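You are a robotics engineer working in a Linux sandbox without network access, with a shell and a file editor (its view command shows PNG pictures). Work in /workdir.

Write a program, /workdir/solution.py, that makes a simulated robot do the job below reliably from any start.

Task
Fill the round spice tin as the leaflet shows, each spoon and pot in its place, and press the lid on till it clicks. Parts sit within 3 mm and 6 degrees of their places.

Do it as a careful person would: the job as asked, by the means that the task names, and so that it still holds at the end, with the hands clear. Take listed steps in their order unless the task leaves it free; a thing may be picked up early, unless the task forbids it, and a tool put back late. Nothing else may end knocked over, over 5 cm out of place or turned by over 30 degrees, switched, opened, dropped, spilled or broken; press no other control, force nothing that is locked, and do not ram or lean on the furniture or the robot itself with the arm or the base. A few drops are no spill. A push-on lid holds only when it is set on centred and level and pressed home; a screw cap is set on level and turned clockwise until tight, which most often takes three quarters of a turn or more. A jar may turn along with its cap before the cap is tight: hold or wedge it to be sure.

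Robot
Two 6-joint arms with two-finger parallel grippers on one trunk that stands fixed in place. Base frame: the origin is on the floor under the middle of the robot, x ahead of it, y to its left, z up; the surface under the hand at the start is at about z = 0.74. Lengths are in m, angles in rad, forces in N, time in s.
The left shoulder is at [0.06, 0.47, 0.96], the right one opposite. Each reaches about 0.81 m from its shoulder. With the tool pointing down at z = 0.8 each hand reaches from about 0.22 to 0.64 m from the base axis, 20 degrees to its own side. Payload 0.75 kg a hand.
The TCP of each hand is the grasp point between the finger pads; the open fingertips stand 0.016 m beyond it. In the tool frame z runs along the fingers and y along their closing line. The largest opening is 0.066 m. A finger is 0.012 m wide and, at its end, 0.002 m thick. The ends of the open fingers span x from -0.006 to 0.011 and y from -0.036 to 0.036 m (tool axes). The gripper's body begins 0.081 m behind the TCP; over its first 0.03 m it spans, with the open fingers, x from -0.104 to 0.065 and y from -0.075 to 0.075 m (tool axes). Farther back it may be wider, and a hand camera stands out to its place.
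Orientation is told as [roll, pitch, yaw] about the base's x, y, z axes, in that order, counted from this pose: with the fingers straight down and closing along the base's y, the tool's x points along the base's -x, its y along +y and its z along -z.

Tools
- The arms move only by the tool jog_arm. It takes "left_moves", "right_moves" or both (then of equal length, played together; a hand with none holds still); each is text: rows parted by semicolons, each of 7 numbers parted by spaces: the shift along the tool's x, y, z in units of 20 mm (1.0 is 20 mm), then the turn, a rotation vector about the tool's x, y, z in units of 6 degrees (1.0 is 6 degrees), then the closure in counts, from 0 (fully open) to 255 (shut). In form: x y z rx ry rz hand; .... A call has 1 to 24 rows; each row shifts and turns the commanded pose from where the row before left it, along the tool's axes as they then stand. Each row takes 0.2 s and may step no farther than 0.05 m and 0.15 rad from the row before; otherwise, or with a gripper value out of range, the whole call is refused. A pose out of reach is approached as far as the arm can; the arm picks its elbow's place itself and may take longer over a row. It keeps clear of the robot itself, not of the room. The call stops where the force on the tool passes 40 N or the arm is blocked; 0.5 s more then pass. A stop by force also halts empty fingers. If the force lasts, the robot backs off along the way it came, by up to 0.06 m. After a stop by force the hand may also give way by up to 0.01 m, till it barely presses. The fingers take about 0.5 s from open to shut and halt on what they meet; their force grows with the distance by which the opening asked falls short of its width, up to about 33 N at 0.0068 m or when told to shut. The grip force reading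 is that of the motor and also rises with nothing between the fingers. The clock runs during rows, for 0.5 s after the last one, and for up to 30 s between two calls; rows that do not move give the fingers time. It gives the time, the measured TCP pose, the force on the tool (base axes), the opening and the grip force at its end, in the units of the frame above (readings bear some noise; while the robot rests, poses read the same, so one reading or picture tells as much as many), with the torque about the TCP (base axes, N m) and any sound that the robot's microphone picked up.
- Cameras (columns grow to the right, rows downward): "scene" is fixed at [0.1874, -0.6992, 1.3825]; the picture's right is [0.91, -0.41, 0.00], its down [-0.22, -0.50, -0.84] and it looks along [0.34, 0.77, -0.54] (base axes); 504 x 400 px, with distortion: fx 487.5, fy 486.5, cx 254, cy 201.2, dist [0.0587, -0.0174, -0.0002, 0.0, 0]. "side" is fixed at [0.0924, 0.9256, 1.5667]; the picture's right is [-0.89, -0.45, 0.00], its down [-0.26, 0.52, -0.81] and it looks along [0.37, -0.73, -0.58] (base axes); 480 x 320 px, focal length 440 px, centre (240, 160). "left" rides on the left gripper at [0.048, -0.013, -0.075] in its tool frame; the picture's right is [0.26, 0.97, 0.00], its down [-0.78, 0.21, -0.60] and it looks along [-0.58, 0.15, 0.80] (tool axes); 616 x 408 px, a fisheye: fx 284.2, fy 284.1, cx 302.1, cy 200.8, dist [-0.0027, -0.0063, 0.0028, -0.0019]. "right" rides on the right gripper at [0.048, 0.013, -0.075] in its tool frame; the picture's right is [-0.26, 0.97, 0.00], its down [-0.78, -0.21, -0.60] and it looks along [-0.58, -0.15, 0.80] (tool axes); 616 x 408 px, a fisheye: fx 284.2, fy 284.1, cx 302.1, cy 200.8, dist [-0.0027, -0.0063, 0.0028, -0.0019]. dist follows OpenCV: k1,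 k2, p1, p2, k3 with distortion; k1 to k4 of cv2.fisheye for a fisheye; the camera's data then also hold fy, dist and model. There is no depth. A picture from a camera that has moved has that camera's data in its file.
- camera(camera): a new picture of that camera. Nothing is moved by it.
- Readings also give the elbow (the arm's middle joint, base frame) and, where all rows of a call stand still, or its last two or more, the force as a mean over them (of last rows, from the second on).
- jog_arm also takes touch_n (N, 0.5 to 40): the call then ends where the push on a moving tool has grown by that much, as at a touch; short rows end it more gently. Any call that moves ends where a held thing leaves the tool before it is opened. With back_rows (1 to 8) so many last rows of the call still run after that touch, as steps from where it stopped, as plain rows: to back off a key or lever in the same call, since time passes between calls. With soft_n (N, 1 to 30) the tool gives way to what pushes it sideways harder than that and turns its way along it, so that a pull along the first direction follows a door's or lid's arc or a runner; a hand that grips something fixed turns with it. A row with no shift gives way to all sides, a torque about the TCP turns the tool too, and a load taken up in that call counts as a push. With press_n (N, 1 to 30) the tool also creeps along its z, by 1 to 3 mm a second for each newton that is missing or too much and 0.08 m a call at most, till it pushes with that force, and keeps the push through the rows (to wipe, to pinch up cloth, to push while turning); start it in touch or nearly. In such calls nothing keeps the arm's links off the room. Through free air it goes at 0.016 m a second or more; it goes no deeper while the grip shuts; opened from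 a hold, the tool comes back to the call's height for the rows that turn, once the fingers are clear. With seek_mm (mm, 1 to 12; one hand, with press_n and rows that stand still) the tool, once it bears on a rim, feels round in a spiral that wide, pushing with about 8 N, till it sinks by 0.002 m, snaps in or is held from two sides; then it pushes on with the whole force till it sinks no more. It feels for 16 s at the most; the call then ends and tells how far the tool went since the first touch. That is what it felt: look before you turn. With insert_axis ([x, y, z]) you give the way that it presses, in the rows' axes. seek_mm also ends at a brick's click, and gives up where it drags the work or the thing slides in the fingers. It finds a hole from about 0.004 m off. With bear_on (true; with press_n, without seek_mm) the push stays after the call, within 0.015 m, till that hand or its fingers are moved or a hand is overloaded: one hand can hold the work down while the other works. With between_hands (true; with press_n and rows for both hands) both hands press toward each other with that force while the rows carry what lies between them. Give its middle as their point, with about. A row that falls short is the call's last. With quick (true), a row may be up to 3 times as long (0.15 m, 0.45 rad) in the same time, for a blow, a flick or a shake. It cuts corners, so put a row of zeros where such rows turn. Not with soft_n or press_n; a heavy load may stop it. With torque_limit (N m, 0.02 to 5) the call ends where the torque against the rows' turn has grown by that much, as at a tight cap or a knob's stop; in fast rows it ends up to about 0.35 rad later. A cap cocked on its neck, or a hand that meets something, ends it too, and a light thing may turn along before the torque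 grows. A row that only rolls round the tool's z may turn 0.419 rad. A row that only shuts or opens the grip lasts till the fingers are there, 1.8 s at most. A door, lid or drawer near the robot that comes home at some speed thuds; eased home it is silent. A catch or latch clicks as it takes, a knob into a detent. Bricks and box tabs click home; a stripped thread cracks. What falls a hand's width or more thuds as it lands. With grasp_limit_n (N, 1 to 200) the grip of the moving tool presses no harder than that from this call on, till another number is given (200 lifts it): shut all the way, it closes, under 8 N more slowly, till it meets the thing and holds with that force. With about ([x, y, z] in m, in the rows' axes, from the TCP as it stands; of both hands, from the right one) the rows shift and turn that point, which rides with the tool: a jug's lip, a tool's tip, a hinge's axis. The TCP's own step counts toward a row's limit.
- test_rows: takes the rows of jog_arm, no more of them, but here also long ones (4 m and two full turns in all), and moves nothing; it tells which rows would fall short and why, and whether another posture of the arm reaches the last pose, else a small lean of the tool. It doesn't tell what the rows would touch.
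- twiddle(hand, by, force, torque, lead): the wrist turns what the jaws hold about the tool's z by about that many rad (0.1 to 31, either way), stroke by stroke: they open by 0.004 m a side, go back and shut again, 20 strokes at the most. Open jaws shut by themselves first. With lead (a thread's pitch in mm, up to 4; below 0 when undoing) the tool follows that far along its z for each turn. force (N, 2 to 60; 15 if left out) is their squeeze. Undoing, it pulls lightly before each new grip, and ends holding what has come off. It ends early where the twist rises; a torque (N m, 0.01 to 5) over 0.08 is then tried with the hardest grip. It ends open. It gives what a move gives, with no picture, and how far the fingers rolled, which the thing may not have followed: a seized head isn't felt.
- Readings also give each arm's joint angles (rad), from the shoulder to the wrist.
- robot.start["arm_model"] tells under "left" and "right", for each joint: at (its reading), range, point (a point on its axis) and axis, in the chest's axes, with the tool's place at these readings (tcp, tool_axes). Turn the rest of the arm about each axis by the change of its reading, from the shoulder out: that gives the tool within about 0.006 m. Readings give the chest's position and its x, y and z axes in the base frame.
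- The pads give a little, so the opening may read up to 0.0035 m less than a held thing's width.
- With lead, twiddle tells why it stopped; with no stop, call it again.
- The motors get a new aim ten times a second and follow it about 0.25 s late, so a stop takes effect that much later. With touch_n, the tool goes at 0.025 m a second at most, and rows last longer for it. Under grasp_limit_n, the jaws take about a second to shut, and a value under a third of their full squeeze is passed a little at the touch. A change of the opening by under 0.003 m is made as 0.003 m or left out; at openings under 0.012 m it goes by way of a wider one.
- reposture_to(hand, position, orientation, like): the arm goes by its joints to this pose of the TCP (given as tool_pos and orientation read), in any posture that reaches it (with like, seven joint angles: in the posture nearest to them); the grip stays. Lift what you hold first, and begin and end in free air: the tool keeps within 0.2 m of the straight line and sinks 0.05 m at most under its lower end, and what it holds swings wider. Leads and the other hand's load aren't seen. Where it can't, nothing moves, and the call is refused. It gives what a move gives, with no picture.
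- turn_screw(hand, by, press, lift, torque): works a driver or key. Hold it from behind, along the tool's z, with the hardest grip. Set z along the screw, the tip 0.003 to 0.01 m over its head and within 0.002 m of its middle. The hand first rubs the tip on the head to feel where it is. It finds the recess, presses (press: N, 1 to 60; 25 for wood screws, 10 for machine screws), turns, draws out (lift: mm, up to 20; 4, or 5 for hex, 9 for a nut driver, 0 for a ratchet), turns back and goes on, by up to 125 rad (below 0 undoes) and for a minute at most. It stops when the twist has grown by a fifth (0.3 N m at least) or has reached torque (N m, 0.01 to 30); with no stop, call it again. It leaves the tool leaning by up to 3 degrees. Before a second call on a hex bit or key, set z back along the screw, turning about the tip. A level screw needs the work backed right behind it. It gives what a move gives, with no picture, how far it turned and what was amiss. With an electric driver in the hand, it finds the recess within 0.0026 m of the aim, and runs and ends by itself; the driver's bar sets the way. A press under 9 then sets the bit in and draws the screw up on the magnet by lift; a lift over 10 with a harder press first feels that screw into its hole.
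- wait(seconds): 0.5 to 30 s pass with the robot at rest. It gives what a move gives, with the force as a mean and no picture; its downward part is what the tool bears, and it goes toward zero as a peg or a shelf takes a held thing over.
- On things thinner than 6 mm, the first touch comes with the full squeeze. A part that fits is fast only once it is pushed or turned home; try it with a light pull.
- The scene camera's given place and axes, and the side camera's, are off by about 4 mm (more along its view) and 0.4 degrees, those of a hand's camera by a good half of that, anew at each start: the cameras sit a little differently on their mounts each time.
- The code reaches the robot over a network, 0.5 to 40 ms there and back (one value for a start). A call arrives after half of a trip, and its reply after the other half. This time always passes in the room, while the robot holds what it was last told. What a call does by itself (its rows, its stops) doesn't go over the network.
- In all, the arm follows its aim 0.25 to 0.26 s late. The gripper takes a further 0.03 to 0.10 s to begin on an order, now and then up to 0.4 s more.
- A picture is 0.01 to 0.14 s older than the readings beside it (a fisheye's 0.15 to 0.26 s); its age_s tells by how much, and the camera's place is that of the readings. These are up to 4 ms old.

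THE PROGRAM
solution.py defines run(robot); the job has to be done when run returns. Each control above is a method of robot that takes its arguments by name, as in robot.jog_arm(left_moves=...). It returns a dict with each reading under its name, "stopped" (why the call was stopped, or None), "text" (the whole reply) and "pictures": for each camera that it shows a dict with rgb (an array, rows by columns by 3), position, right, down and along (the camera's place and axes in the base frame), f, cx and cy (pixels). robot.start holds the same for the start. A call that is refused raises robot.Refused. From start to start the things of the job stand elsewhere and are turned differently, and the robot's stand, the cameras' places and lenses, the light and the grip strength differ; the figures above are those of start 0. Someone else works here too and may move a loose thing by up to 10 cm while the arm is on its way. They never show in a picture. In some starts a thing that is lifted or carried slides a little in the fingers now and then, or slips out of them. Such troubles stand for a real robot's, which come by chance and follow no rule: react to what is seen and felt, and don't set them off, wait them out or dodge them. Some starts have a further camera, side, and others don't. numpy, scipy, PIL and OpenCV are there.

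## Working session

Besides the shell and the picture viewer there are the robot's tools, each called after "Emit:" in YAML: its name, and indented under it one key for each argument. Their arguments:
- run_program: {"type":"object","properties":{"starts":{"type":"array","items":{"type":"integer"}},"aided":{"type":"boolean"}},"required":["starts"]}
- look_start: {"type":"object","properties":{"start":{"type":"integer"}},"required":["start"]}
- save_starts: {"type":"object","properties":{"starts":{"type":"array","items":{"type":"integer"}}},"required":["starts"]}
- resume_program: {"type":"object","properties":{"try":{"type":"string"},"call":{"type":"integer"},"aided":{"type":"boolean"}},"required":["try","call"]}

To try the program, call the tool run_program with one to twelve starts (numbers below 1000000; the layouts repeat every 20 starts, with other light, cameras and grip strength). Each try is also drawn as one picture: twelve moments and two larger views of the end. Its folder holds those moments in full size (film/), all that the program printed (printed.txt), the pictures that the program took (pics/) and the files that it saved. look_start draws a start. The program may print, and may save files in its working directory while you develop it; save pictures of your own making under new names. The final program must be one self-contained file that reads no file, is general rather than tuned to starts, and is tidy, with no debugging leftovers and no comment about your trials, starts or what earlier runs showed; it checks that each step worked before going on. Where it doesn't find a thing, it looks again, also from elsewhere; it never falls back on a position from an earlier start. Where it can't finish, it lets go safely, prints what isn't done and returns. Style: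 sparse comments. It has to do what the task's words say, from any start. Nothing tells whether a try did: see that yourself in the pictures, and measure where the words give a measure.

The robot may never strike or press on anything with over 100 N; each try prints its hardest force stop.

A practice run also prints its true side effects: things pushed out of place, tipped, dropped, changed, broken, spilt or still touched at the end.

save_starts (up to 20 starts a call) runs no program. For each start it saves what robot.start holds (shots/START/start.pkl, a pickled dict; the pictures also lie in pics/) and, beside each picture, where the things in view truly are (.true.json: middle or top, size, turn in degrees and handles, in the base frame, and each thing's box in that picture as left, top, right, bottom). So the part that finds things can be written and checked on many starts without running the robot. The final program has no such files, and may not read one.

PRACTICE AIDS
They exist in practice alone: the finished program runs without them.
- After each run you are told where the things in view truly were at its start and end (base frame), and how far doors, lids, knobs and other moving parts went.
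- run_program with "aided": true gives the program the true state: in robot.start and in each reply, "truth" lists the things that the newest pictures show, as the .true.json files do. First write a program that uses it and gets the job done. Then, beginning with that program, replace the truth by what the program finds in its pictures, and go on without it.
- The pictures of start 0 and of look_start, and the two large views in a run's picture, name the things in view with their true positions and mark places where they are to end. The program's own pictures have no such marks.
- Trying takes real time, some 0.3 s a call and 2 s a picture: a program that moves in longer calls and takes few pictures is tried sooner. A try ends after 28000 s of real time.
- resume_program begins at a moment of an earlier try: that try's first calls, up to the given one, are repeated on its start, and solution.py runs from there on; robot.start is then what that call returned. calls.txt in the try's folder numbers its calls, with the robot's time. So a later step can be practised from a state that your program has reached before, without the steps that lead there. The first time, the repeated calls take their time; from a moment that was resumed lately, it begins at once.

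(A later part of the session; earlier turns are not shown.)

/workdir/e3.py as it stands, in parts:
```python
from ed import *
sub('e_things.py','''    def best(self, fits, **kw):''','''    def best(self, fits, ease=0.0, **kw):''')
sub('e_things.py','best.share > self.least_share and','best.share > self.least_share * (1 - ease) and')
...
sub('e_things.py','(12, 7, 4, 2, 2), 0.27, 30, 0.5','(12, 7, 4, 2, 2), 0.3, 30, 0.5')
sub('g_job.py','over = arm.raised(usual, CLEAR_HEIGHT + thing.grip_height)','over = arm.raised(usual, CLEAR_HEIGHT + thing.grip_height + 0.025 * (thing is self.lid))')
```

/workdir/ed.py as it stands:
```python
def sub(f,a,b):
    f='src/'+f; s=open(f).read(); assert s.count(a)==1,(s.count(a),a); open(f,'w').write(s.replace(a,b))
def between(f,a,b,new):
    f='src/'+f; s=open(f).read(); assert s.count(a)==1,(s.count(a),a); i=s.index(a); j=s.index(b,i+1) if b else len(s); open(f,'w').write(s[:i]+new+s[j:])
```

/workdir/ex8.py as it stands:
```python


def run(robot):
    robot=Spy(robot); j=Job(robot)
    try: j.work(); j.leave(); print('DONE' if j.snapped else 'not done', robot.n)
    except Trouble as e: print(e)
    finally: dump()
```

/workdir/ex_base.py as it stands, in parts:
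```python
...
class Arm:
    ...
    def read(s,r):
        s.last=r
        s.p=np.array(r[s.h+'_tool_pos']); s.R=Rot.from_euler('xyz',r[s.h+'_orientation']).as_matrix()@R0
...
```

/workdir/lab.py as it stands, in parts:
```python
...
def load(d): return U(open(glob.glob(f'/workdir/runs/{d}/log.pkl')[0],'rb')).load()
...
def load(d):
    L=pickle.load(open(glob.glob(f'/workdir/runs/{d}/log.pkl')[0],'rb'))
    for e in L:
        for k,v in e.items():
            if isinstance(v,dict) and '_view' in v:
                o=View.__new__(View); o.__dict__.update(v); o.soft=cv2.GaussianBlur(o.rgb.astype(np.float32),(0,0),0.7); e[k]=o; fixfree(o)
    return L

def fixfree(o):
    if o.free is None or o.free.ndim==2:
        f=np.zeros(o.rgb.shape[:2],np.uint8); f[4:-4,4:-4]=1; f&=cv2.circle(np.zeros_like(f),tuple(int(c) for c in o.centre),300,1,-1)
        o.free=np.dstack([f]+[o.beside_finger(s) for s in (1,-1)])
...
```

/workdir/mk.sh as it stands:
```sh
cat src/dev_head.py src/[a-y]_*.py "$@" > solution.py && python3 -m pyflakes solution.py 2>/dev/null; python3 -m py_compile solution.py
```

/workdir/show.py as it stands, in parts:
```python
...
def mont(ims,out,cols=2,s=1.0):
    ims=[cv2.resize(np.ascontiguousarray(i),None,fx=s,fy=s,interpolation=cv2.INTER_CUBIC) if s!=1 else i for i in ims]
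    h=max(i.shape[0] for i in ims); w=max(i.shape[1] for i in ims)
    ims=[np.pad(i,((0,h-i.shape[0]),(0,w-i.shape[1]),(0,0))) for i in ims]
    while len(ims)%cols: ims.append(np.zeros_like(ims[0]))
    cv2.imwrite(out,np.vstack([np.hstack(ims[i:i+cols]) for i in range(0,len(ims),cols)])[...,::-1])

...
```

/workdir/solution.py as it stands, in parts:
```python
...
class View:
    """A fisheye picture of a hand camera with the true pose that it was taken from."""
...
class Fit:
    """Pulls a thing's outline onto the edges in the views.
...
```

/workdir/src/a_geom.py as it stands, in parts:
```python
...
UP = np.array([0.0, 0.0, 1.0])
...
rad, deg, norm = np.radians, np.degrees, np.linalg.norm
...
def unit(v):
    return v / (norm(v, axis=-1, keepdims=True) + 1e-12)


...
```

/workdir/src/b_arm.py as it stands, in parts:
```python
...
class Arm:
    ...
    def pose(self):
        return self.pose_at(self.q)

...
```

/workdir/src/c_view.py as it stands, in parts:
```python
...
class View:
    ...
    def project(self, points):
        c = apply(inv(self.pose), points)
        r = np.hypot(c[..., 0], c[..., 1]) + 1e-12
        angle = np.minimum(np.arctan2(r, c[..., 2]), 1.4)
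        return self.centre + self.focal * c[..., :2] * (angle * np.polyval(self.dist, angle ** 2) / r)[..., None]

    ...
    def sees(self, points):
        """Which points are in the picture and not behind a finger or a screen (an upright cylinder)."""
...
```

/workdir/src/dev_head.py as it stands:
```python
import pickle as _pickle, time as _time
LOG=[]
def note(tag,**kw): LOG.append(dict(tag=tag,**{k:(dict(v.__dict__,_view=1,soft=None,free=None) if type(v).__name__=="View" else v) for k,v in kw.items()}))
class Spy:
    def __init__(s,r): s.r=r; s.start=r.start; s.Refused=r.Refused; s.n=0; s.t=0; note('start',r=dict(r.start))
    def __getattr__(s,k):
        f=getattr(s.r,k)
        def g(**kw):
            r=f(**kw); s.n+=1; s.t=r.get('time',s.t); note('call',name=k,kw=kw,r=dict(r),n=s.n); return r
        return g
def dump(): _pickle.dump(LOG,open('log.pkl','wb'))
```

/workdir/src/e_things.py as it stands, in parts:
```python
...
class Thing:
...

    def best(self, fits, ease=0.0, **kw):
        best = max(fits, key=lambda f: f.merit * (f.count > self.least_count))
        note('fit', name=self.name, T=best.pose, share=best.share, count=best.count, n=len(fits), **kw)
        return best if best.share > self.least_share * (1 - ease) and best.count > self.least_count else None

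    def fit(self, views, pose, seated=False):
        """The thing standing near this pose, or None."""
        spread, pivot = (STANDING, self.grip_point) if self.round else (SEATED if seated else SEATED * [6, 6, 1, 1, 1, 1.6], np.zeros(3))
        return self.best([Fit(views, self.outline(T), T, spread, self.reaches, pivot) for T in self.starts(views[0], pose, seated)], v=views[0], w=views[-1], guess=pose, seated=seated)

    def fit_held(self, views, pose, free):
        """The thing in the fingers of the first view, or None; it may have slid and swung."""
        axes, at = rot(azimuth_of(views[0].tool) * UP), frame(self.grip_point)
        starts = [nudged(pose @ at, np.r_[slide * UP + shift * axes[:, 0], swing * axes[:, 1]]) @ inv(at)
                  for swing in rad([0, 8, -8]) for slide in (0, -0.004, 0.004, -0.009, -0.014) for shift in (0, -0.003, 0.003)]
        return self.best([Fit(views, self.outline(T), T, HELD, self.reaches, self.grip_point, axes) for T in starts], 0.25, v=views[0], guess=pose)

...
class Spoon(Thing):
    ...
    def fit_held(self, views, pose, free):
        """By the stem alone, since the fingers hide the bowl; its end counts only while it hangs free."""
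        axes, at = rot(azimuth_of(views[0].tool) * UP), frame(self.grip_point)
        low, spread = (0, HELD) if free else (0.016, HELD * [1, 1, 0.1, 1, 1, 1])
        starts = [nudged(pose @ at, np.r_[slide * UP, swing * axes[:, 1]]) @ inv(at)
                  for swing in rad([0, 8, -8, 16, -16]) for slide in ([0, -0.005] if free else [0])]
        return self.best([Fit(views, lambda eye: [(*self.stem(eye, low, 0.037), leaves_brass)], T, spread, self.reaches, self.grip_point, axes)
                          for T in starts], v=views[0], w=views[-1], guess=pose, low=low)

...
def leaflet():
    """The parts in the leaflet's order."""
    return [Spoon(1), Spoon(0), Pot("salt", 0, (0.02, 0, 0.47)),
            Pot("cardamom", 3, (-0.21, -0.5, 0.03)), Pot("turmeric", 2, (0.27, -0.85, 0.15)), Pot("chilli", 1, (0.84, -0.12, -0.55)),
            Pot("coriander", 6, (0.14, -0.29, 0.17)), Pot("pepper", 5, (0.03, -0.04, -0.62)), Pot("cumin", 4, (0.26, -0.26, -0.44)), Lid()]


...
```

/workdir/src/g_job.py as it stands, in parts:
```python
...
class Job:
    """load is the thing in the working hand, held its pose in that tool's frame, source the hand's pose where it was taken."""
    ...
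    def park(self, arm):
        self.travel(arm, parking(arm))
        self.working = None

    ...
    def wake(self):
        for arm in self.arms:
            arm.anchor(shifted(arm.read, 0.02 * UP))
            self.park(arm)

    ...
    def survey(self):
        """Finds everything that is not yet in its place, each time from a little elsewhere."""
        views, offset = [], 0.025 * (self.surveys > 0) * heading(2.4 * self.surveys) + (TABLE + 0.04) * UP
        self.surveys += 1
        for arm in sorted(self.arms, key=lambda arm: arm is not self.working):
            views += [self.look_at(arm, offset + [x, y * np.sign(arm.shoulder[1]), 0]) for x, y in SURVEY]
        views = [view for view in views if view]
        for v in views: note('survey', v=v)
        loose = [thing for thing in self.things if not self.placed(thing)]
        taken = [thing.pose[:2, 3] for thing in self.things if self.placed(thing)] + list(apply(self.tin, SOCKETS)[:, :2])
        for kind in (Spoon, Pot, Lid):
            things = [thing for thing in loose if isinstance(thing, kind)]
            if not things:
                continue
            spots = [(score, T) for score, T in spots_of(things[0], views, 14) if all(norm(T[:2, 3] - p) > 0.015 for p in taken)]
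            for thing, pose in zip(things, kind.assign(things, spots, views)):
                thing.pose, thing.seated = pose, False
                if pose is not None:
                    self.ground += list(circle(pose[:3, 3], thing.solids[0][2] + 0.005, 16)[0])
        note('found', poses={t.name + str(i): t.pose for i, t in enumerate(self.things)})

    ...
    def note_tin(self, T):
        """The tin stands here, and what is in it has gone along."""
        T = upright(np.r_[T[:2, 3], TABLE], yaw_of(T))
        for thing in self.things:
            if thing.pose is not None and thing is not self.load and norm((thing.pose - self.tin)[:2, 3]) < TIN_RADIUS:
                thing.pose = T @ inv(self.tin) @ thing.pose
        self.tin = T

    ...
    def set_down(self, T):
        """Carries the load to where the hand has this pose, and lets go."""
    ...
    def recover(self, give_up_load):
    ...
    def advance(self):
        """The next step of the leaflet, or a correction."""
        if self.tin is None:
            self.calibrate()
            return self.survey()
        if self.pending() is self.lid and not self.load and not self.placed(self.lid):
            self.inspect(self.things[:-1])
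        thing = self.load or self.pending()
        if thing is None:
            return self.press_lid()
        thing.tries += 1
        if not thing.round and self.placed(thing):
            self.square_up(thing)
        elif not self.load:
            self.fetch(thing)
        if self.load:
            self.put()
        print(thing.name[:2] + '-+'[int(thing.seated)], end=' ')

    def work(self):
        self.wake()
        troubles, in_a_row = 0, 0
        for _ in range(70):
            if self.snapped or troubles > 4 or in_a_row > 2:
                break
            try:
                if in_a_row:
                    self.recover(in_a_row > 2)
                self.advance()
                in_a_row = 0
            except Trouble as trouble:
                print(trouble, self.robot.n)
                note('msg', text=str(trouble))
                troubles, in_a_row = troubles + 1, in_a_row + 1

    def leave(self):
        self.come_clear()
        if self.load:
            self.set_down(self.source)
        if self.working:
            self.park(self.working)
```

```bash
cd /workdir && cat lab.py an57.py an62.py an64.py lv.py judge.py; ls runs | tail -30
```

```text
import pickle, glob, sys, os, numpy as np, cv2
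from show import *
np.set_printoptions(precision=2,suppress=True,linewidth=170)
for f in sorted(glob.glob('/workdir/src/[a-z]_*.py')): exec(compile(open(f).read(),f,'exec'))
class U(pickle.Unpickler):
    def find_class(s,m,n):
        if not m.startswith(('numpy','builtins','collections','copyreg')) and n in globals(): return globals()[n]
        return super().find_class(m,n)
def load(d): return U(open(glob.glob(f'/workdir/runs/{d}/log.pkl')[0],'rb')).load()
def gam(im,g=0.7): return (255*(im/255.)**g).astype(np.uint8)
def load(d):
    L=pickle.load(open(glob.glob(f'/workdir/runs/{d}/log.pkl')[0],'rb'))
    for e in L:
        for k,v in e.items():
            if isinstance(v,dict) and '_view' in v:
                o=View.__new__(View); o.__dict__.update(v); o.soft=cv2.GaussianBlur(o.rgb.astype(np.float32),(0,0),0.7); e[k]=o; fixfree(o)
    return L

def fixfree(o):
    if o.free is None or o.free.ndim==2:
        f=np.zeros(o.rgb.shape[:2],np.uint8); f[4:-4,4:-4]=1; f&=cv2.circle(np.zeros_like(f),tuple(int(c) for c in o.centre),300,1,-1)
        o.free=np.dstack([f]+[o.beside_finger(s) for s in (1,-1)])
def note(*a,**k): pass
class FR:
    def __init__(s,st): s.start=st
def big(v,c=None,r=None,s=3,g=0.7):
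    H,W=v.rgb.shape[:2]
    if c is None: x0,y0,x1,y1=0,0,W,H
    else:
        rx,ry=(r,r) if np.isscalar(r) else r
        x0=int(np.clip(c[0]-rx,0,W-2*rx)); y0=int(np.clip(c[1]-ry,0,H-2*ry)); x1,y1=x0+2*rx,y0+2*ry
    im=cv2.resize(gam(v.rgb[y0:y1,x0:x1],g),None,fx=s,fy=s,interpolation=cv2.INTER_CUBIC)
    def dots(px,col=(255,0,0),rr=1):
        for p in np.reshape(px,(-1,2)):
            if np.abs(p).max()<1e4: cv2.circle(im,tuple(int(round(t*16)) for t in (p-[x0,y0]+.5)*s-.5),int(rr*16),col,-1,cv2.LINE_AA,4)
    return im,dots

def recal(d):
    """redo the calibration of a logged run; its views get poses in the true frame"""
    from truth import truth
    L=load(d); s=int(d.split('start')[1])%20; st=L[0]['r']; arms={h:Arm(FR(st),h) for h in('left','right')}
    tin=[e for e in L if e['tag']=='calib'][0]['tin']; S=[]
    for e in L:
        if e['tag']=='cal':
            a=arms[e['h']]; a.mount=e['v'].mount; f=find_tin(e['v'],tin[:3,3],.16)
            if f: f.pose=turned_like(f.pose,tin); S.append((a,e['v'],f))
    tin,m=fit_errors(list(arms.values()),S,tin); tr={}
    for t in truth(s): tr.setdefault(t['name'],[]).append(t)
    t=tr['spice tin'][0]; T0=upright([*t['centre'][:2],TABLE],rad(t['yaw']))
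    for e in L:
        if 'v' in e and 'h' in e: e['v'].tool=T0@inv(tin)@arms[e['h']].pose_at(e['v'].q)
    return L,tr,T0,m
def D9():
    D=pickle.load(open('/workdir/D9.pkl','rb')); out={}
    for s,(V,tr,T0) in D.items():
        W=[]
        for k,h,d in V:
            o=View.__new__(View); o.__dict__.update(d); fixfree(o); W.append((k,h,o))
        out[s]=(W,tr,T0)
    return out
from lab import *
ims=[]
def draw(v,T,O,g=.75):
    im,d=big(v,s=1,g=g); f=Fit([v],O,T,[1e-6]*6,(2,)); st=[]
    for p,al,resp in O(apply(inv(T),v.eye)):
        if not len(p): continue
        P=apply(T,p); s=v.sees(P)
        if not s.any(): st.append('-'); continue
        n,o,k=v.trace(P[s],(al@T[:3,:3].T)[s],resp,2); ok=(k>1)&(np.abs(o)<.9)
        d(v.project(P[s][ok]),(0,255,0),1.3); d(v.project(P[s][~ok]),(255,0,0),1.3); st.append('%d/%d'%(ok.sum(),len(ok)))
    print(st); return im
if __name__=='__main__':
  for d,i in [('023_start6',773),('023_start6',787),('023_start2',752),('023_start2',768),('023_start3',946),('023_start4',287)]:
    L=load(d); e=L[i]; v=e['v']
    if e['tag']=='tin':
        j=Job.__new__(Job); j.things=leaflet(); j.tin=e['T']
        for t in j.things:
            if isinstance(t,Pot): t.pose=e['T']@t.place; t.seated=any(norm(s[0][:2]-t.pose[:2,3])<.01 for s in v.screens)
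        O=j.filled_outline
    else: O=[t for t in leaflet() if t.name==e['name']][0].outline(e['T'])
    ims.append(draw(v,e['T'],O))
  mont(ims,'v/a.png',2)
from an57 import *
def one(d,i):
    L=load(d); e=L[i]; return draw(e['v'],e['T'],[t for t in leaflet() if t.name==e['name']][0].outline(e['T']))
if __name__=='__main__':
    a=sys.argv[1:]; mont([one(d,int(i)) for d,i in zip(a[::2],a[1::2])],'v/a.png',2)
from lab import *
# radius profile of the pot's side and bottom edge, from held and standing fits
res={}
for d in ['025_start34','025_start36','025_start27','024_start29']:
    for e in load(d):
        if e['tag']=='fit' and 'pot' in e['name'] and e['share']>.65 and 'seated' not in e:
            v,T=e['v'],e['T']; eye=apply(inv(T),v.eye)
            for z in (.002,.004,.008,.014,.022,.03,.04,.05,-1):
                p,al=flanks(eye,CAP_RADIUS,[z]) if z>0 else [a[4:-4] for a in arc(eye,.024,0,True)]
                if not len(p): continue
                P=apply(T,p); n,o,k=v.trace(P,al@T[:3,:3].T,any_edge,5); out=unit(p*[1,1,0]) if z>0 else -UP+0*p
                sl=((v.project(apply(T,p+1e-4*out))-v.project(P))*n).sum(1)*10
                res.setdefault(z,[]).extend((o/sl)[(k>1.3)&v.sees(P)])
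for z,r in res.items(): print(z,len(r),np.percentile(r,[25,50,75]) if r else '')
# usage: lv.py run [text from to] | [pic i j k ...]
from lab import *
import lab
lab.note=lambda *a,**k:0
def tru(TR,name,T):
    c=apply(T,[0,0,{'spoon':.031,'lid':.032,'spice tin':.022}.get(name,.027)]); t=[t for t in TR if t['name'].endswith(name)]
    if not t: return ''
    t=min(t,key=lambda t:norm(c-t['centre'])); return '| err %s yaw %d tilt %d'%((c-t['centre'])*1e3,t['yaw'],t['tilt'])
def txt(L,a=0,b=10**9,calls=False):
    n=0; TR=[]; np.set_printoptions(precision=1)
    for i,e in enumerate(L):
        t=e['tag']
        if t=='call': n=e['n']
        if t=='call' and e['r'].get('truth'): TR=e['r']['truth']
        if not a<=i<b: continue
        P=lambda T:'%s yaw %.0f lean %.1f'%(T[:3,3]*1e3,deg(yaw_of(T)),deg(lean_of(T)))
        if t=='call':
            r=e['r']
            if calls or r.get('stopped') or 'sound' in r.get('text','').lower() or 'hear' in r.get('text',''):
                h='left' if 'left_moves' in e['kw'] else 'right'
                print(i,'#',n,e['name'],h,round(r.get('time',0),1),r.get('stopped'),np.array(r.get(h+'_tool_pos',0))*1e3,np.array(r.get(h+'_force',0)),r.get(h+'_opening'),[r[k] for k in r if 'sound' in k])
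        elif t=='fit': print(i,'#',n,'fit',e['name'],'%.2f/%d n%d'%(e['share'],e['count'],e['n']),P(e['T']),'d',(e['T'][:3,3]-e['guess'][:3,3])*1e3,tru(TR,e['name'],e['T']))
        elif t=="tin" and (calls or e["share"]<.5): print(i,'#',n,'tin','%.2f/%d'%(e['share'],e['count']),P(e['T']),tru(TR,'spice tin',e['T']))
        elif t=='plan': print(i,'#',n,'PLAN',e['name'],e['h'],'merit %.1f tilt %.0f az %.0f -> %.0f'%(e['merit'],deg(np.arccos(-e['start'][2,2])),deg(azimuth_of(e['start'])),deg(azimuth_of(e['end']))))
        elif t=='gripped': print(i,'#',n,'gripped',e['opening'])
        elif t=='down': print(i,'#',n,'down',e['miss']*1e3,'lean %.1f'%deg(e['lean']))
        elif t=='sits': print(i,'#',n,'SITS',e['name'],e['miss'][:3]*1e3,deg(e['miss'][3:]))
        elif t=='calib': print(i,'#',n,'calib',P(e['tin']),np.abs(e['misses']).mean(0))
        elif t=='msg': print(i,'#',n,'MSG',e['text'])
def pic(L,idx,out='v/a.png',cols=3):
    ims=[]
    for i in idx:
        e=L[i]; v=e['v']
        if e['tag']=='fit':
            th=[t for t in leaflet() if t.name==e['name']][0]; T=e['T']
            r={'spoon':(77,51),'lid':(308,204)}.get(th.name,(154,102)); im,d=big(v,v.project(apply(T,th.grip_point*(.65 if th.name=='spoon' else 1))),r,308/r[0],.75); O=th.outline(T)
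        else: im,d=big(v,s=1,g=.75); T=e.get('T'); O=tin_outline
        if T is not None:
            for p,_,_ in O(apply(inv(T),v.eye)):
                if len(p): d(v.project(apply(T,p)),(255,0,255),1)
        cv2.putText(im,str(i),(5,20),0,.7,(255,255,0),2); ims.append(im)
    mont(ims,out,min(cols,len(ims)))
if __name__=='__main__':
    L=load(sys.argv[1]); m=sys.argv[2] if len(sys.argv)>2 else 't'; a=[int(x) for x in sys.argv[3:]]
    if m=='p': pic(L,a)
    else: txt(L,*a,calls=m=='c')
from lab import *
np.set_printoptions(precision=1)
for d in sorted(glob.glob('runs/%s*'%sys.argv[1])):
    d=d[5:]; L=load(d); TR=[e['r']['truth'] for e in L if e['tag']=='call' and e['r'].get('truth')]
    TR=[T for T in TR if sum(t['name']=='spice spoon' for t in T)==2 and any(t['name']=='spice tin' for t in T)][-1]
    tin=[t for t in TR if t['name']=='spice tin'][0]; T=upright([*tin['centre'][:2],TABLE],rad(tin['yaw'])); out=''
    for t in TR:
        if t['name']=='spice spoon':
            p=apply(inv(T),t['centre']); out+=' sp %.1fmm y%d t%d'%(1e3*norm(SOCKETS[:,:2]-p[:2],axis=1).min(),t['yaw']-tin['yaw'],t['tilt'])
    P=[(1e3*norm(RINGS[:,:2]-apply(inv(T),t['centre'])[:2],axis=1).min(),t['tilt']) for t in TR if t['name'].endswith(' pot')]
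    print(d,out,'pots',np.max(P,0),[e['text'] for e in L if e['tag']=='msg' and e['text'][:4] in('stem','tin ')])
024_start20
024_start21
024_start23
024_start24
024_start26
024_start29
024_start30
024_start31
024_start32
024_start33
025_start22
025_start25
025_start27
025_start28
025_start34
025_start35
025_start36
025_start37
025_start38
025_start39
026_start40
026_start41
026_start42
026_start43
026_start44
026_start45
026_start46
026_start47
026_start48
026_start49
```

```bash
cd /workdir && cat > an65.py <<'E'
from lab import *
np.set_printoptions(precision=3)
def falls(d):
    L=load(d); V=[]; out=[]
    for e in L:
        if e['tag']=='fallview': V.append((e['near'],e['v']))
        if e['tag']=='fall': out.append((e,[v for n,v in V if not n],[v for n,v in V if n])); V=[]
    return out
RUNS=['026_start%d'%s for s in (40,41,42,44,45,46,47,48,49)]
if __name__=='__main__':
  for d in RUNS:
    for k,(e,V,W) in enumerate(falls(d)):
        nm={'spoon':'spice spoon'}.get(e['name'],e['name']); t=[t for t in e['truth'] if t['name'].endswith(nm)]
        t=min(t,key=lambda t:t['centre'][2]) if t else None
        print(d[4:],k,e['name'],'at',e['at'][:3,3],t and (np.array(t['centre']),t.get('tilt'),t.get('yaw'),'r_tin %.3f'%norm(t['centre'][:2]-e['tin'][:2,3])),len(V),len(W))
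  print(e['truth'][:3])
E
python3 an65.py
```

```text
start40 0 spoon at [ 0.52  -0.081  0.826] (array([ 0.483, -0.11 ,  0.753]), 77, 104.0, 'r_tin 0.055') 10 3
start40 1 turmeric pot at [ 0.474 -0.107  0.817] (array([ 0.483, -0.138,  0.776]), 107, -11.0, 'r_tin 0.060') 10 3
start40 2 chilli pot at [ 0.448 -0.064  0.823] (array([ 0.424, -0.053,  0.776]), 107, 78.0, 'r_tin 0.060') 10 3
start40 3 coriander pot at [0.463 0.074 0.817] (array([0.442, 0.067, 0.767]), 0, 56.0, 'r_tin 0.180') 10 3
start40 4 lid at [ 0.454 -0.11   0.842] (array([ 0.317, -0.33 ,  0.75 ]), 0, 90.0, 'r_tin 0.244') 10 3
start41 0 spoon at [ 0.582 -0.006  0.82 ] (array([0.621, 0.085, 0.744]), 88, -36.0, 'r_tin 0.318') 10 1
start41 1 salt pot at [ 0.385 -0.084  0.816] (array([ 0.376, -0.06 ,  0.779]), 34, 1.0, 'r_tin 0.062') 10 3
start42 0 spoon at [0.622 0.112 0.823] (array([0.597, 0.099, 0.744]), 88, 73.0, 'r_tin 0.294') 10 1
start42 1 cardamom pot at [ 0.454 -0.088  0.818] (array([ 0.453, -0.091,  0.771]), 0, -31.0, 'r_tin 0.060') 10 3
start42 2 turmeric pot at [ 0.402 -0.011  0.822] (array([0.443, 0.032, 0.765]), 90, -22.0, 'r_tin 0.157') 10 3
start42 3 chilli pot at [0.489 0.007 0.818] (array([ 0.477, -0.016,  0.767]), 0, 79.0, 'r_tin 0.128') 10 3
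start42 4 lid at [ 0.564 -0.113  0.842] (array([ 0.562, -0.116,  0.8  ]), 17, 78.0, 'r_tin 0.162') 10 3
start44 0 spoon at [0.605 0.044 0.818] (array([ 0.522, -0.012,  0.744]), 91, 151.0, 'r_tin 0.154') 10 1
start45 0 spoon at [ 0.59  -0.011  0.825] (array([ 0.564, -0.051,  0.744]), 88, 110.0, 'r_tin 0.190') 10 1
start45 1 cardamom pot at [ 0.449 -0.102  0.82 ] (array([ 0.448, -0.097,  0.771]), 0, -5.0, 'r_tin 0.066') 10 3
start45 2 turmeric pot at [ 0.421 -0.058  0.816] (array([ 0.392, -0.067,  0.775]), 72, -8.0, 'r_tin 0.065') 10 3
start45 3 chilli pot at [ 0.507 -0.009  0.816] (array([ 0.484, -0.01 ,  0.767]), 0, 59.0, 'r_tin 0.152') 10 3
start45 4 lid at [ 0.613 -0.135  0.841] (array([ 0.622, -0.134,  0.772]), 0, 92.0, 'r_tin 0.230') 10 3
start46 0 spoon at [0.586 0.007 0.82 ] (array([0.54 , 0.041, 0.744]), 88, 147.0, 'r_tin 0.199') 10 1
start46 1 salt pot at [ 0.408 -0.105  0.814] (array([ 0.408, -0.11 ,  0.775]), 72, -66.0, 'r_tin 0.001') 10 3
start46 2 cardamom pot at [0.347 0.018 0.82 ] (array([0.35 , 0.003, 0.767]), 0, 95.0, 'r_tin 0.126') 10 3
start46 3 turmeric pot at [ 0.431 -0.042  0.813] (array([ 0.399, -0.054,  0.777]), 63, 18.0, 'r_tin 0.056') 10 3
start46 4 lid at [ 0.519 -0.103  0.844] (array([ 0.508, -0.108,  0.801]), 17, 65.0, 'r_tin 0.099') 10 3
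start47 0 spoon at [ 0.491 -0.067  0.821] (array([ 0.415, -0.112,  0.754]), 105, 20.0, 'r_tin 0.015') 10 3
start47 1 turmeric pot at [ 0.436 -0.074  0.821] (array([ 0.353, -0.075,  0.771]), 180, -155.0, 'r_tin 0.063') 10 3
start47 2 chilli pot at [ 0.488 -0.008  0.82 ] (array([0.503, 0.007, 0.767]), 0, 72.0, 'r_tin 0.151') 10 3
start47 3 coriander pot at [ 0.412 -0.034  0.815] (array([ 0.412, -0.047,  0.771]), 0, 11.0, 'r_tin 0.062') 10 3
start47 4 lid at [ 0.485 -0.102  0.839] (array([ 0.504, -0.123,  0.803]), 18, 69.0, 'r_tin 0.099') 10 3
start48 0 spoon at [ 0.566 -0.007  0.824] (array([ 0.518, -0.017,  0.744]), 91, -106.0, 'r_tin 0.155') 10 1
start48 1 pepper pot at [ 0.352 -0.07   0.822] (array([ 0.346, -0.07 ,  0.783]), 0, 160.0, 'r_tin 0.068') 10 3
start48 2 cumin pot at [0.512 0.084 0.825] (array([0.483, 0.083, 0.767]), 0, 54.0, 'r_tin 0.218') 10 3
start48 3 lid at [ 0.45  -0.113  0.838] (array([ 0.442, -0.123,  0.808]), 22, 58.0, 'r_tin 0.048') 10 3
start49 0 spoon at [0.652 0.103 0.821] (array([0.626, 0.065, 0.744]), 91, -88.0, 'r_tin 0.273') 10 1
start49 1 turmeric pot at [ 0.474 -0.139  0.818] (array([ 0.477, -0.135,  0.771]), 0, -60.0, 'r_tin 0.065') 10 3
start49 2 chilli pot at [ 0.449 -0.096  0.817] (array([ 0.464, -0.107,  0.825]), 0, 26.0, 'r_tin 0.047') 10 3
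start49 3 coriander pot at [0.434 0.059 0.824] (array([0.467, 0.069, 0.765]), 90, 119.0, 'r_tin 0.185') 10 3
start49 4 lid at [ 0.522 -0.104  0.838] (array([ 0.523, -0.104,  0.8  ]), 17, 68.0, 'r_tin 0.106') 10 3
[{'name': 'spice tin', 'centre': [0.419, -0.107, 0.762], 'size': [0.2, 0.2, 0.044], 'yaw': -86.0, 'tilt': 0, 'foot_top_z': [0.74, 0.784]}, {'name': 'salt pot', 'centre': [0.419, -0.106, 0.771], 'size': [0.05, 0.05, 0.054], 'yaw': -18.0, 'tilt': 0, 'foot_top_z': [0.744, 0.798]}, {'name': 'chilli pot', 'centre': [0.374, -0.059, 0.781], 'size': [0.05, 0.05, 0.054], 'yaw': 44.0, 'tilt': 90, 'foot_top_z': [0.752, 0.809]}]
```

```bash
cd /workdir && cat > an66.py <<'E'
from an65 import *
def tr(e):
    nm={'spoon':'spice spoon'}.get(e['name'],e['name']); t=[t for t in e['truth'] if t['name'].endswith(nm)]
    return min(t,key=lambda t:t['centre'][2])
if __name__=='__main__':
  ims=[]
  for d in RUNS:
    for k,(e,V,W) in enumerate(falls(d)):
        t=tr(e)
        if 'pot' in e['name'] and (t['tilt'] or abs(t['centre'][2]-.769)>.004):
            v=W[-1]; im,dots=big(v,v.project(np.array(t['centre'])),(100,75),2); cv2.putText(im,'%s %d %s %d'%(d[-2:],k,e['name'][:5],t['tilt']),(5,20),0,.7,(255,255,0),2); ims.append(im)
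  mont(ims,'v/a.png',4)
E
python3 an66.py
```

```text
(no output)
```

View /workdir/v/a.png

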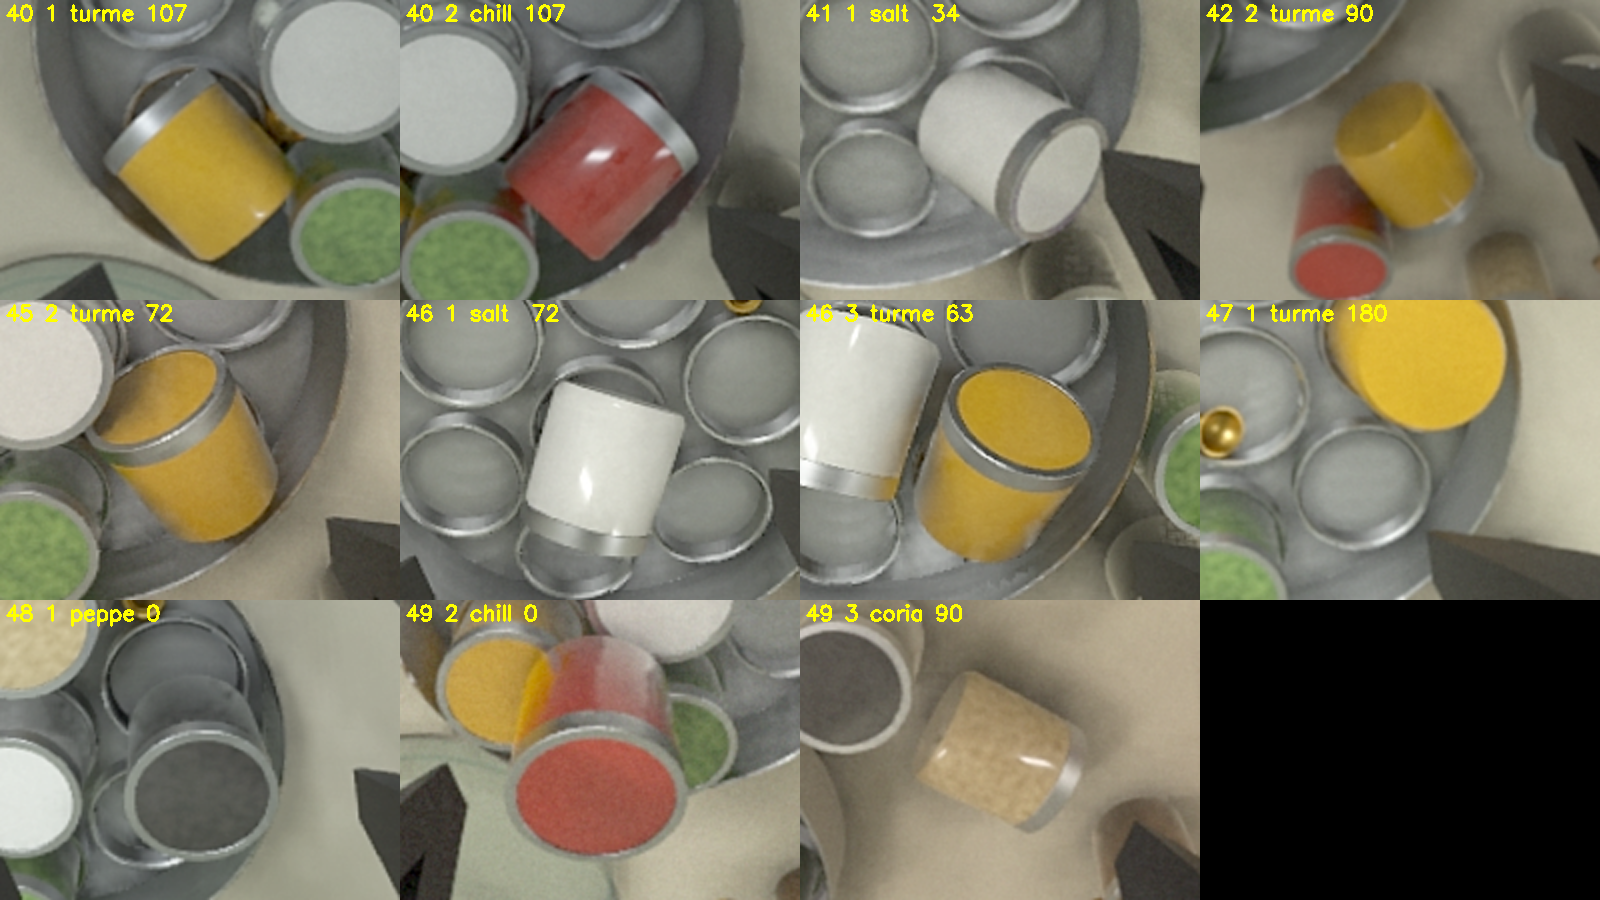

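```bash
cd /workdir && cp -r src src_bak5 && python3 - <<'E'
from ed import *
sub('e_things.py','''    def best(self, fits, ease=0.0, **kw):''','''    def best(self, fits, ease=0.0):''')
sub('e_things.py','''n=len(fits), **kw)''','''n=len(fits), v=best.views[0], w=best.views[-1], guess=best.guess)''')
sub('e_things.py',''', v=views[0], w=views[-1], guess=pose, seated=seated)''',''')''')
sub('e_things.py',''', 0.25, v=views[0], guess=pose)''',''', 0.25)''')
sub('e_things.py',''', v=views[0], w=views[-1], guess=pose, low=low)''',''')''')
sub('g_job.py','''        for v in views: note('survey', v=v)\n''','''        note('survey', views=views)\n''')
sub('g_job.py','''        print(thing.name[:2] + '-+'[int(thing.seated)], end=' ')''','''        note('say', text=thing.name[:2] + '-+'[int(thing.seated)])''')
between('g_job.py','''    def work(self):''',None,'''    def work(self):
        self.wake()
        troubles, in_a_row = 0, 0
        for _ in range(90):
            if self.snapped or troubles > 30 or in_a_row > 6:
                break
            try:
                if in_a_row:
                    self.recover(in_a_row > 2)
                self.advance()
                in_a_row = 0
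            except (Trouble, self.robot.Refused) as trouble:
                print("Trying again:", trouble)
                note('msg', text=str(trouble))
                troubles, in_a_row = troubles + 1, in_a_row + 1

    def leave(self):
        """Lets go of any load where it was taken, and takes the hands away."""
        for step in (self.come_clear, lambda: self.load and self.set_down(self.source), lambda: self.working and self.park(self.working)):
            try:
                step()
            except (Trouble, self.robot.Refused) as trouble:
                print("While leaving:", trouble)

    def report(self):
        undone = ["the %s is not in its place" % thing.name for thing in self.things if not thing.seated]
        undone += ["the lid is not pressed home"] * (not self.snapped)
        print("Not done: " + "; ".join(undone) if undone else "The tin is filled and its lid has clicked home.")
''')
open('src/y_run.py','w').write('''

def run(robot):
    job = Job(robot)
    try:
        job.work()
    except (Trouble, robot.Refused) as trouble:
        print("Stopped:", trouble)
    finally:
        job.leave()
        job.report()
''')
open('src/z_dev.py','w').write('''

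_fi=Fit.__init__
def _init(s,views,outline,pose,*a,**k): s.views,s.guess=views,pose; _fi(s,views,outline,pose,*a,**k)
Fit.__init__=_init
''')
open('src/dev_head.py','w').write('''import pickle as _pickle, time as _time
LOG=[]
def _p(v): return dict(v.__dict__,_view=1,soft=None,free=None) if type(v).__name__=="View" else [_p(u) for u in v] if type(v) is list else v
def note(tag,**kw):
    LOG.append(dict(tag=tag,**{k:_p(v) for k,v in kw.items()}))
    if tag=='say': print(kw['text'],end=' ')
class Spy:
    def __init__(s,r): s.r=r; s.start=r.start; s.Refused=r.Refused; s.n=0; s.t=0; note('start',r=dict(r.start))
    def __getattr__(s,k):
        f=getattr(s.r,k)
        def g(**kw):
            r=f(**kw); s.n+=1; s.t=r.get('time',s.t); note('call',name=k,kw=kw,r=dict(r),n=s.n); return r
        return g
def dump(): _pickle.dump(LOG,open('log.pkl','wb'))
''')
open('ex8.py','w').write('''

_run=run
def run(robot):
    try: _run(Spy(robot))
    finally: dump()
''')
open('mk.sh','w').write('cat src/dev_head.py src/[a-z]_*.py "$@" > solution.py; python3 -m py_compile solution.py\n')
open('final.py','w').write('''import glob,re,py_compile
s=''.join(open(f).read() for f in sorted(glob.glob('/workdir/src/[a-y]_*.py')))
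s=re.sub(r'(?m)^ *note\\(.*\\n','',s)
assert 'note(' not in s.replace('note_tin(','')
open('/workdir/solution.py','w').write(s); py_compile.compile('/workdir/solution.py',doraise=True); print(s.count('\\n'),'lines')
''')
s=open('lab.py').read()
s=s.replace('''            if isinstance(v,dict) and '_view' in v:
                o=View.__new__(View); o.__dict__.update(v); o.soft=cv2.GaussianBlur(o.rgb.astype(np.float32),(0,0),0.7); e[k]=o; fixfree(o)
    return L
''','''            e[k]=unp(v)
    return L
def unp(v):
    if type(v) is list: return [unp(u) for u in v]
    if isinstance(v,dict) and '_view' in v:
        o=View.__new__(View); o.__dict__.update(v); o.soft=cv2.GaussianBlur(o.rgb.astype(np.float32),(0,0),0.7); fixfree(o); return o
    return v
''')
open('lab.py','w').write(s)
E
python3 final.py; df -h /workdir | tail -1; du -sh runs; nproc; free -g | head -2
```

```text
1655 lines
/dev/vda        252G  9.4G   72G  12% /
7.4G	runs
2
               total        used        free      shared  buff/cache   available
Mem:               3           0           3           0           0           3
```

```bash
cd /workdir && cat > an67.py <<'E'
from an66 import *
# cache of the fall cases
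C=[]
for d in RUNS:
    F=falls(d)
    for k,(e,V,W) in enumerate(F):
        t=tr(e); tt=[t for t in e['truth'] if t['name']=='spice tin']
        off=np.r_[e['tin'][:2,3]-tt[0]['centre'][:2],0] if tt else np.zeros(3)
        C.append(dict(id='%s/%d'%(d[-2:],k),name=e['name'],at=e['at'],tin=e['tin'],poses=e['poses'],seated=e['seated'],c=np.array(t['centre'])+off,tilt=t['tilt'],yaw=t['yaw'],
          V=[dict(v.__dict__,_view=1,soft=None,free=None) for v in V],W=[dict(v.__dict__,_view=1,soft=None,free=None) for v in W]))
pickle.dump(C,open('F26.pkl','wb'))
E
python3 an67.py; cat > fl.py <<'E'
from lab import *
def cases(kind='',f='F26.pkl'):
    for c in pickle.load(open(f,'rb')):
        if kind in c['name']:
            c['V'],c['W']=unp(c['V']),unp(c['W']); T=leaflet()
            for t,p,s in zip(T,c['poses'],c['seated']): t.pose,t.seated=p,s
            c['things']=T; c['thing']=[t for t in T if t.name==c['name']][0]
            for v in c['V']+c['W']: v.screens=[(t.pose[:3,3],t.solids[0][2]+.001,t.solids[0][3]) for t in T if t.pose is not None]
            yield c
E
cat > an68.py <<'E'
from fl import *
def like(pot,v):
    l=np.log((v.soft+10)/(v.white+10)); t=np.stack([l[...,0]-l[...,1],l[...,2]-l[...,1],l[...,1]],-1)
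    return np.exp(-.5*(((t-pot.tint)/[0.08 + 0.12 * abs(pot.tint[0]), 0.07 + 0.3 * abs(pot.tint[1]), 0.3])**2).sum(-1)).astype(np.float32)
if __name__=='__main__':
  ims=[]
  for c in cases('pot'):
    if c['id'] in('40/1','41/1','42/2','46/1','48/1','49/3','48/2','47/3'):
        v=max(c['V'],key=lambda v:unit(v.eye-c['c'])[2]*v.sees(c['c'][None]+.03*UP)[0])
        ims+= [cv2.resize(v.rgb,(400,265)),cv2.resize(np.dstack([(255*like(c['thing'],v)).astype(np.uint8)]*3),(400,265))]
  mont(ims,'v/a.png',4)
E
python3 an68.py
```

```text
(no output)
```

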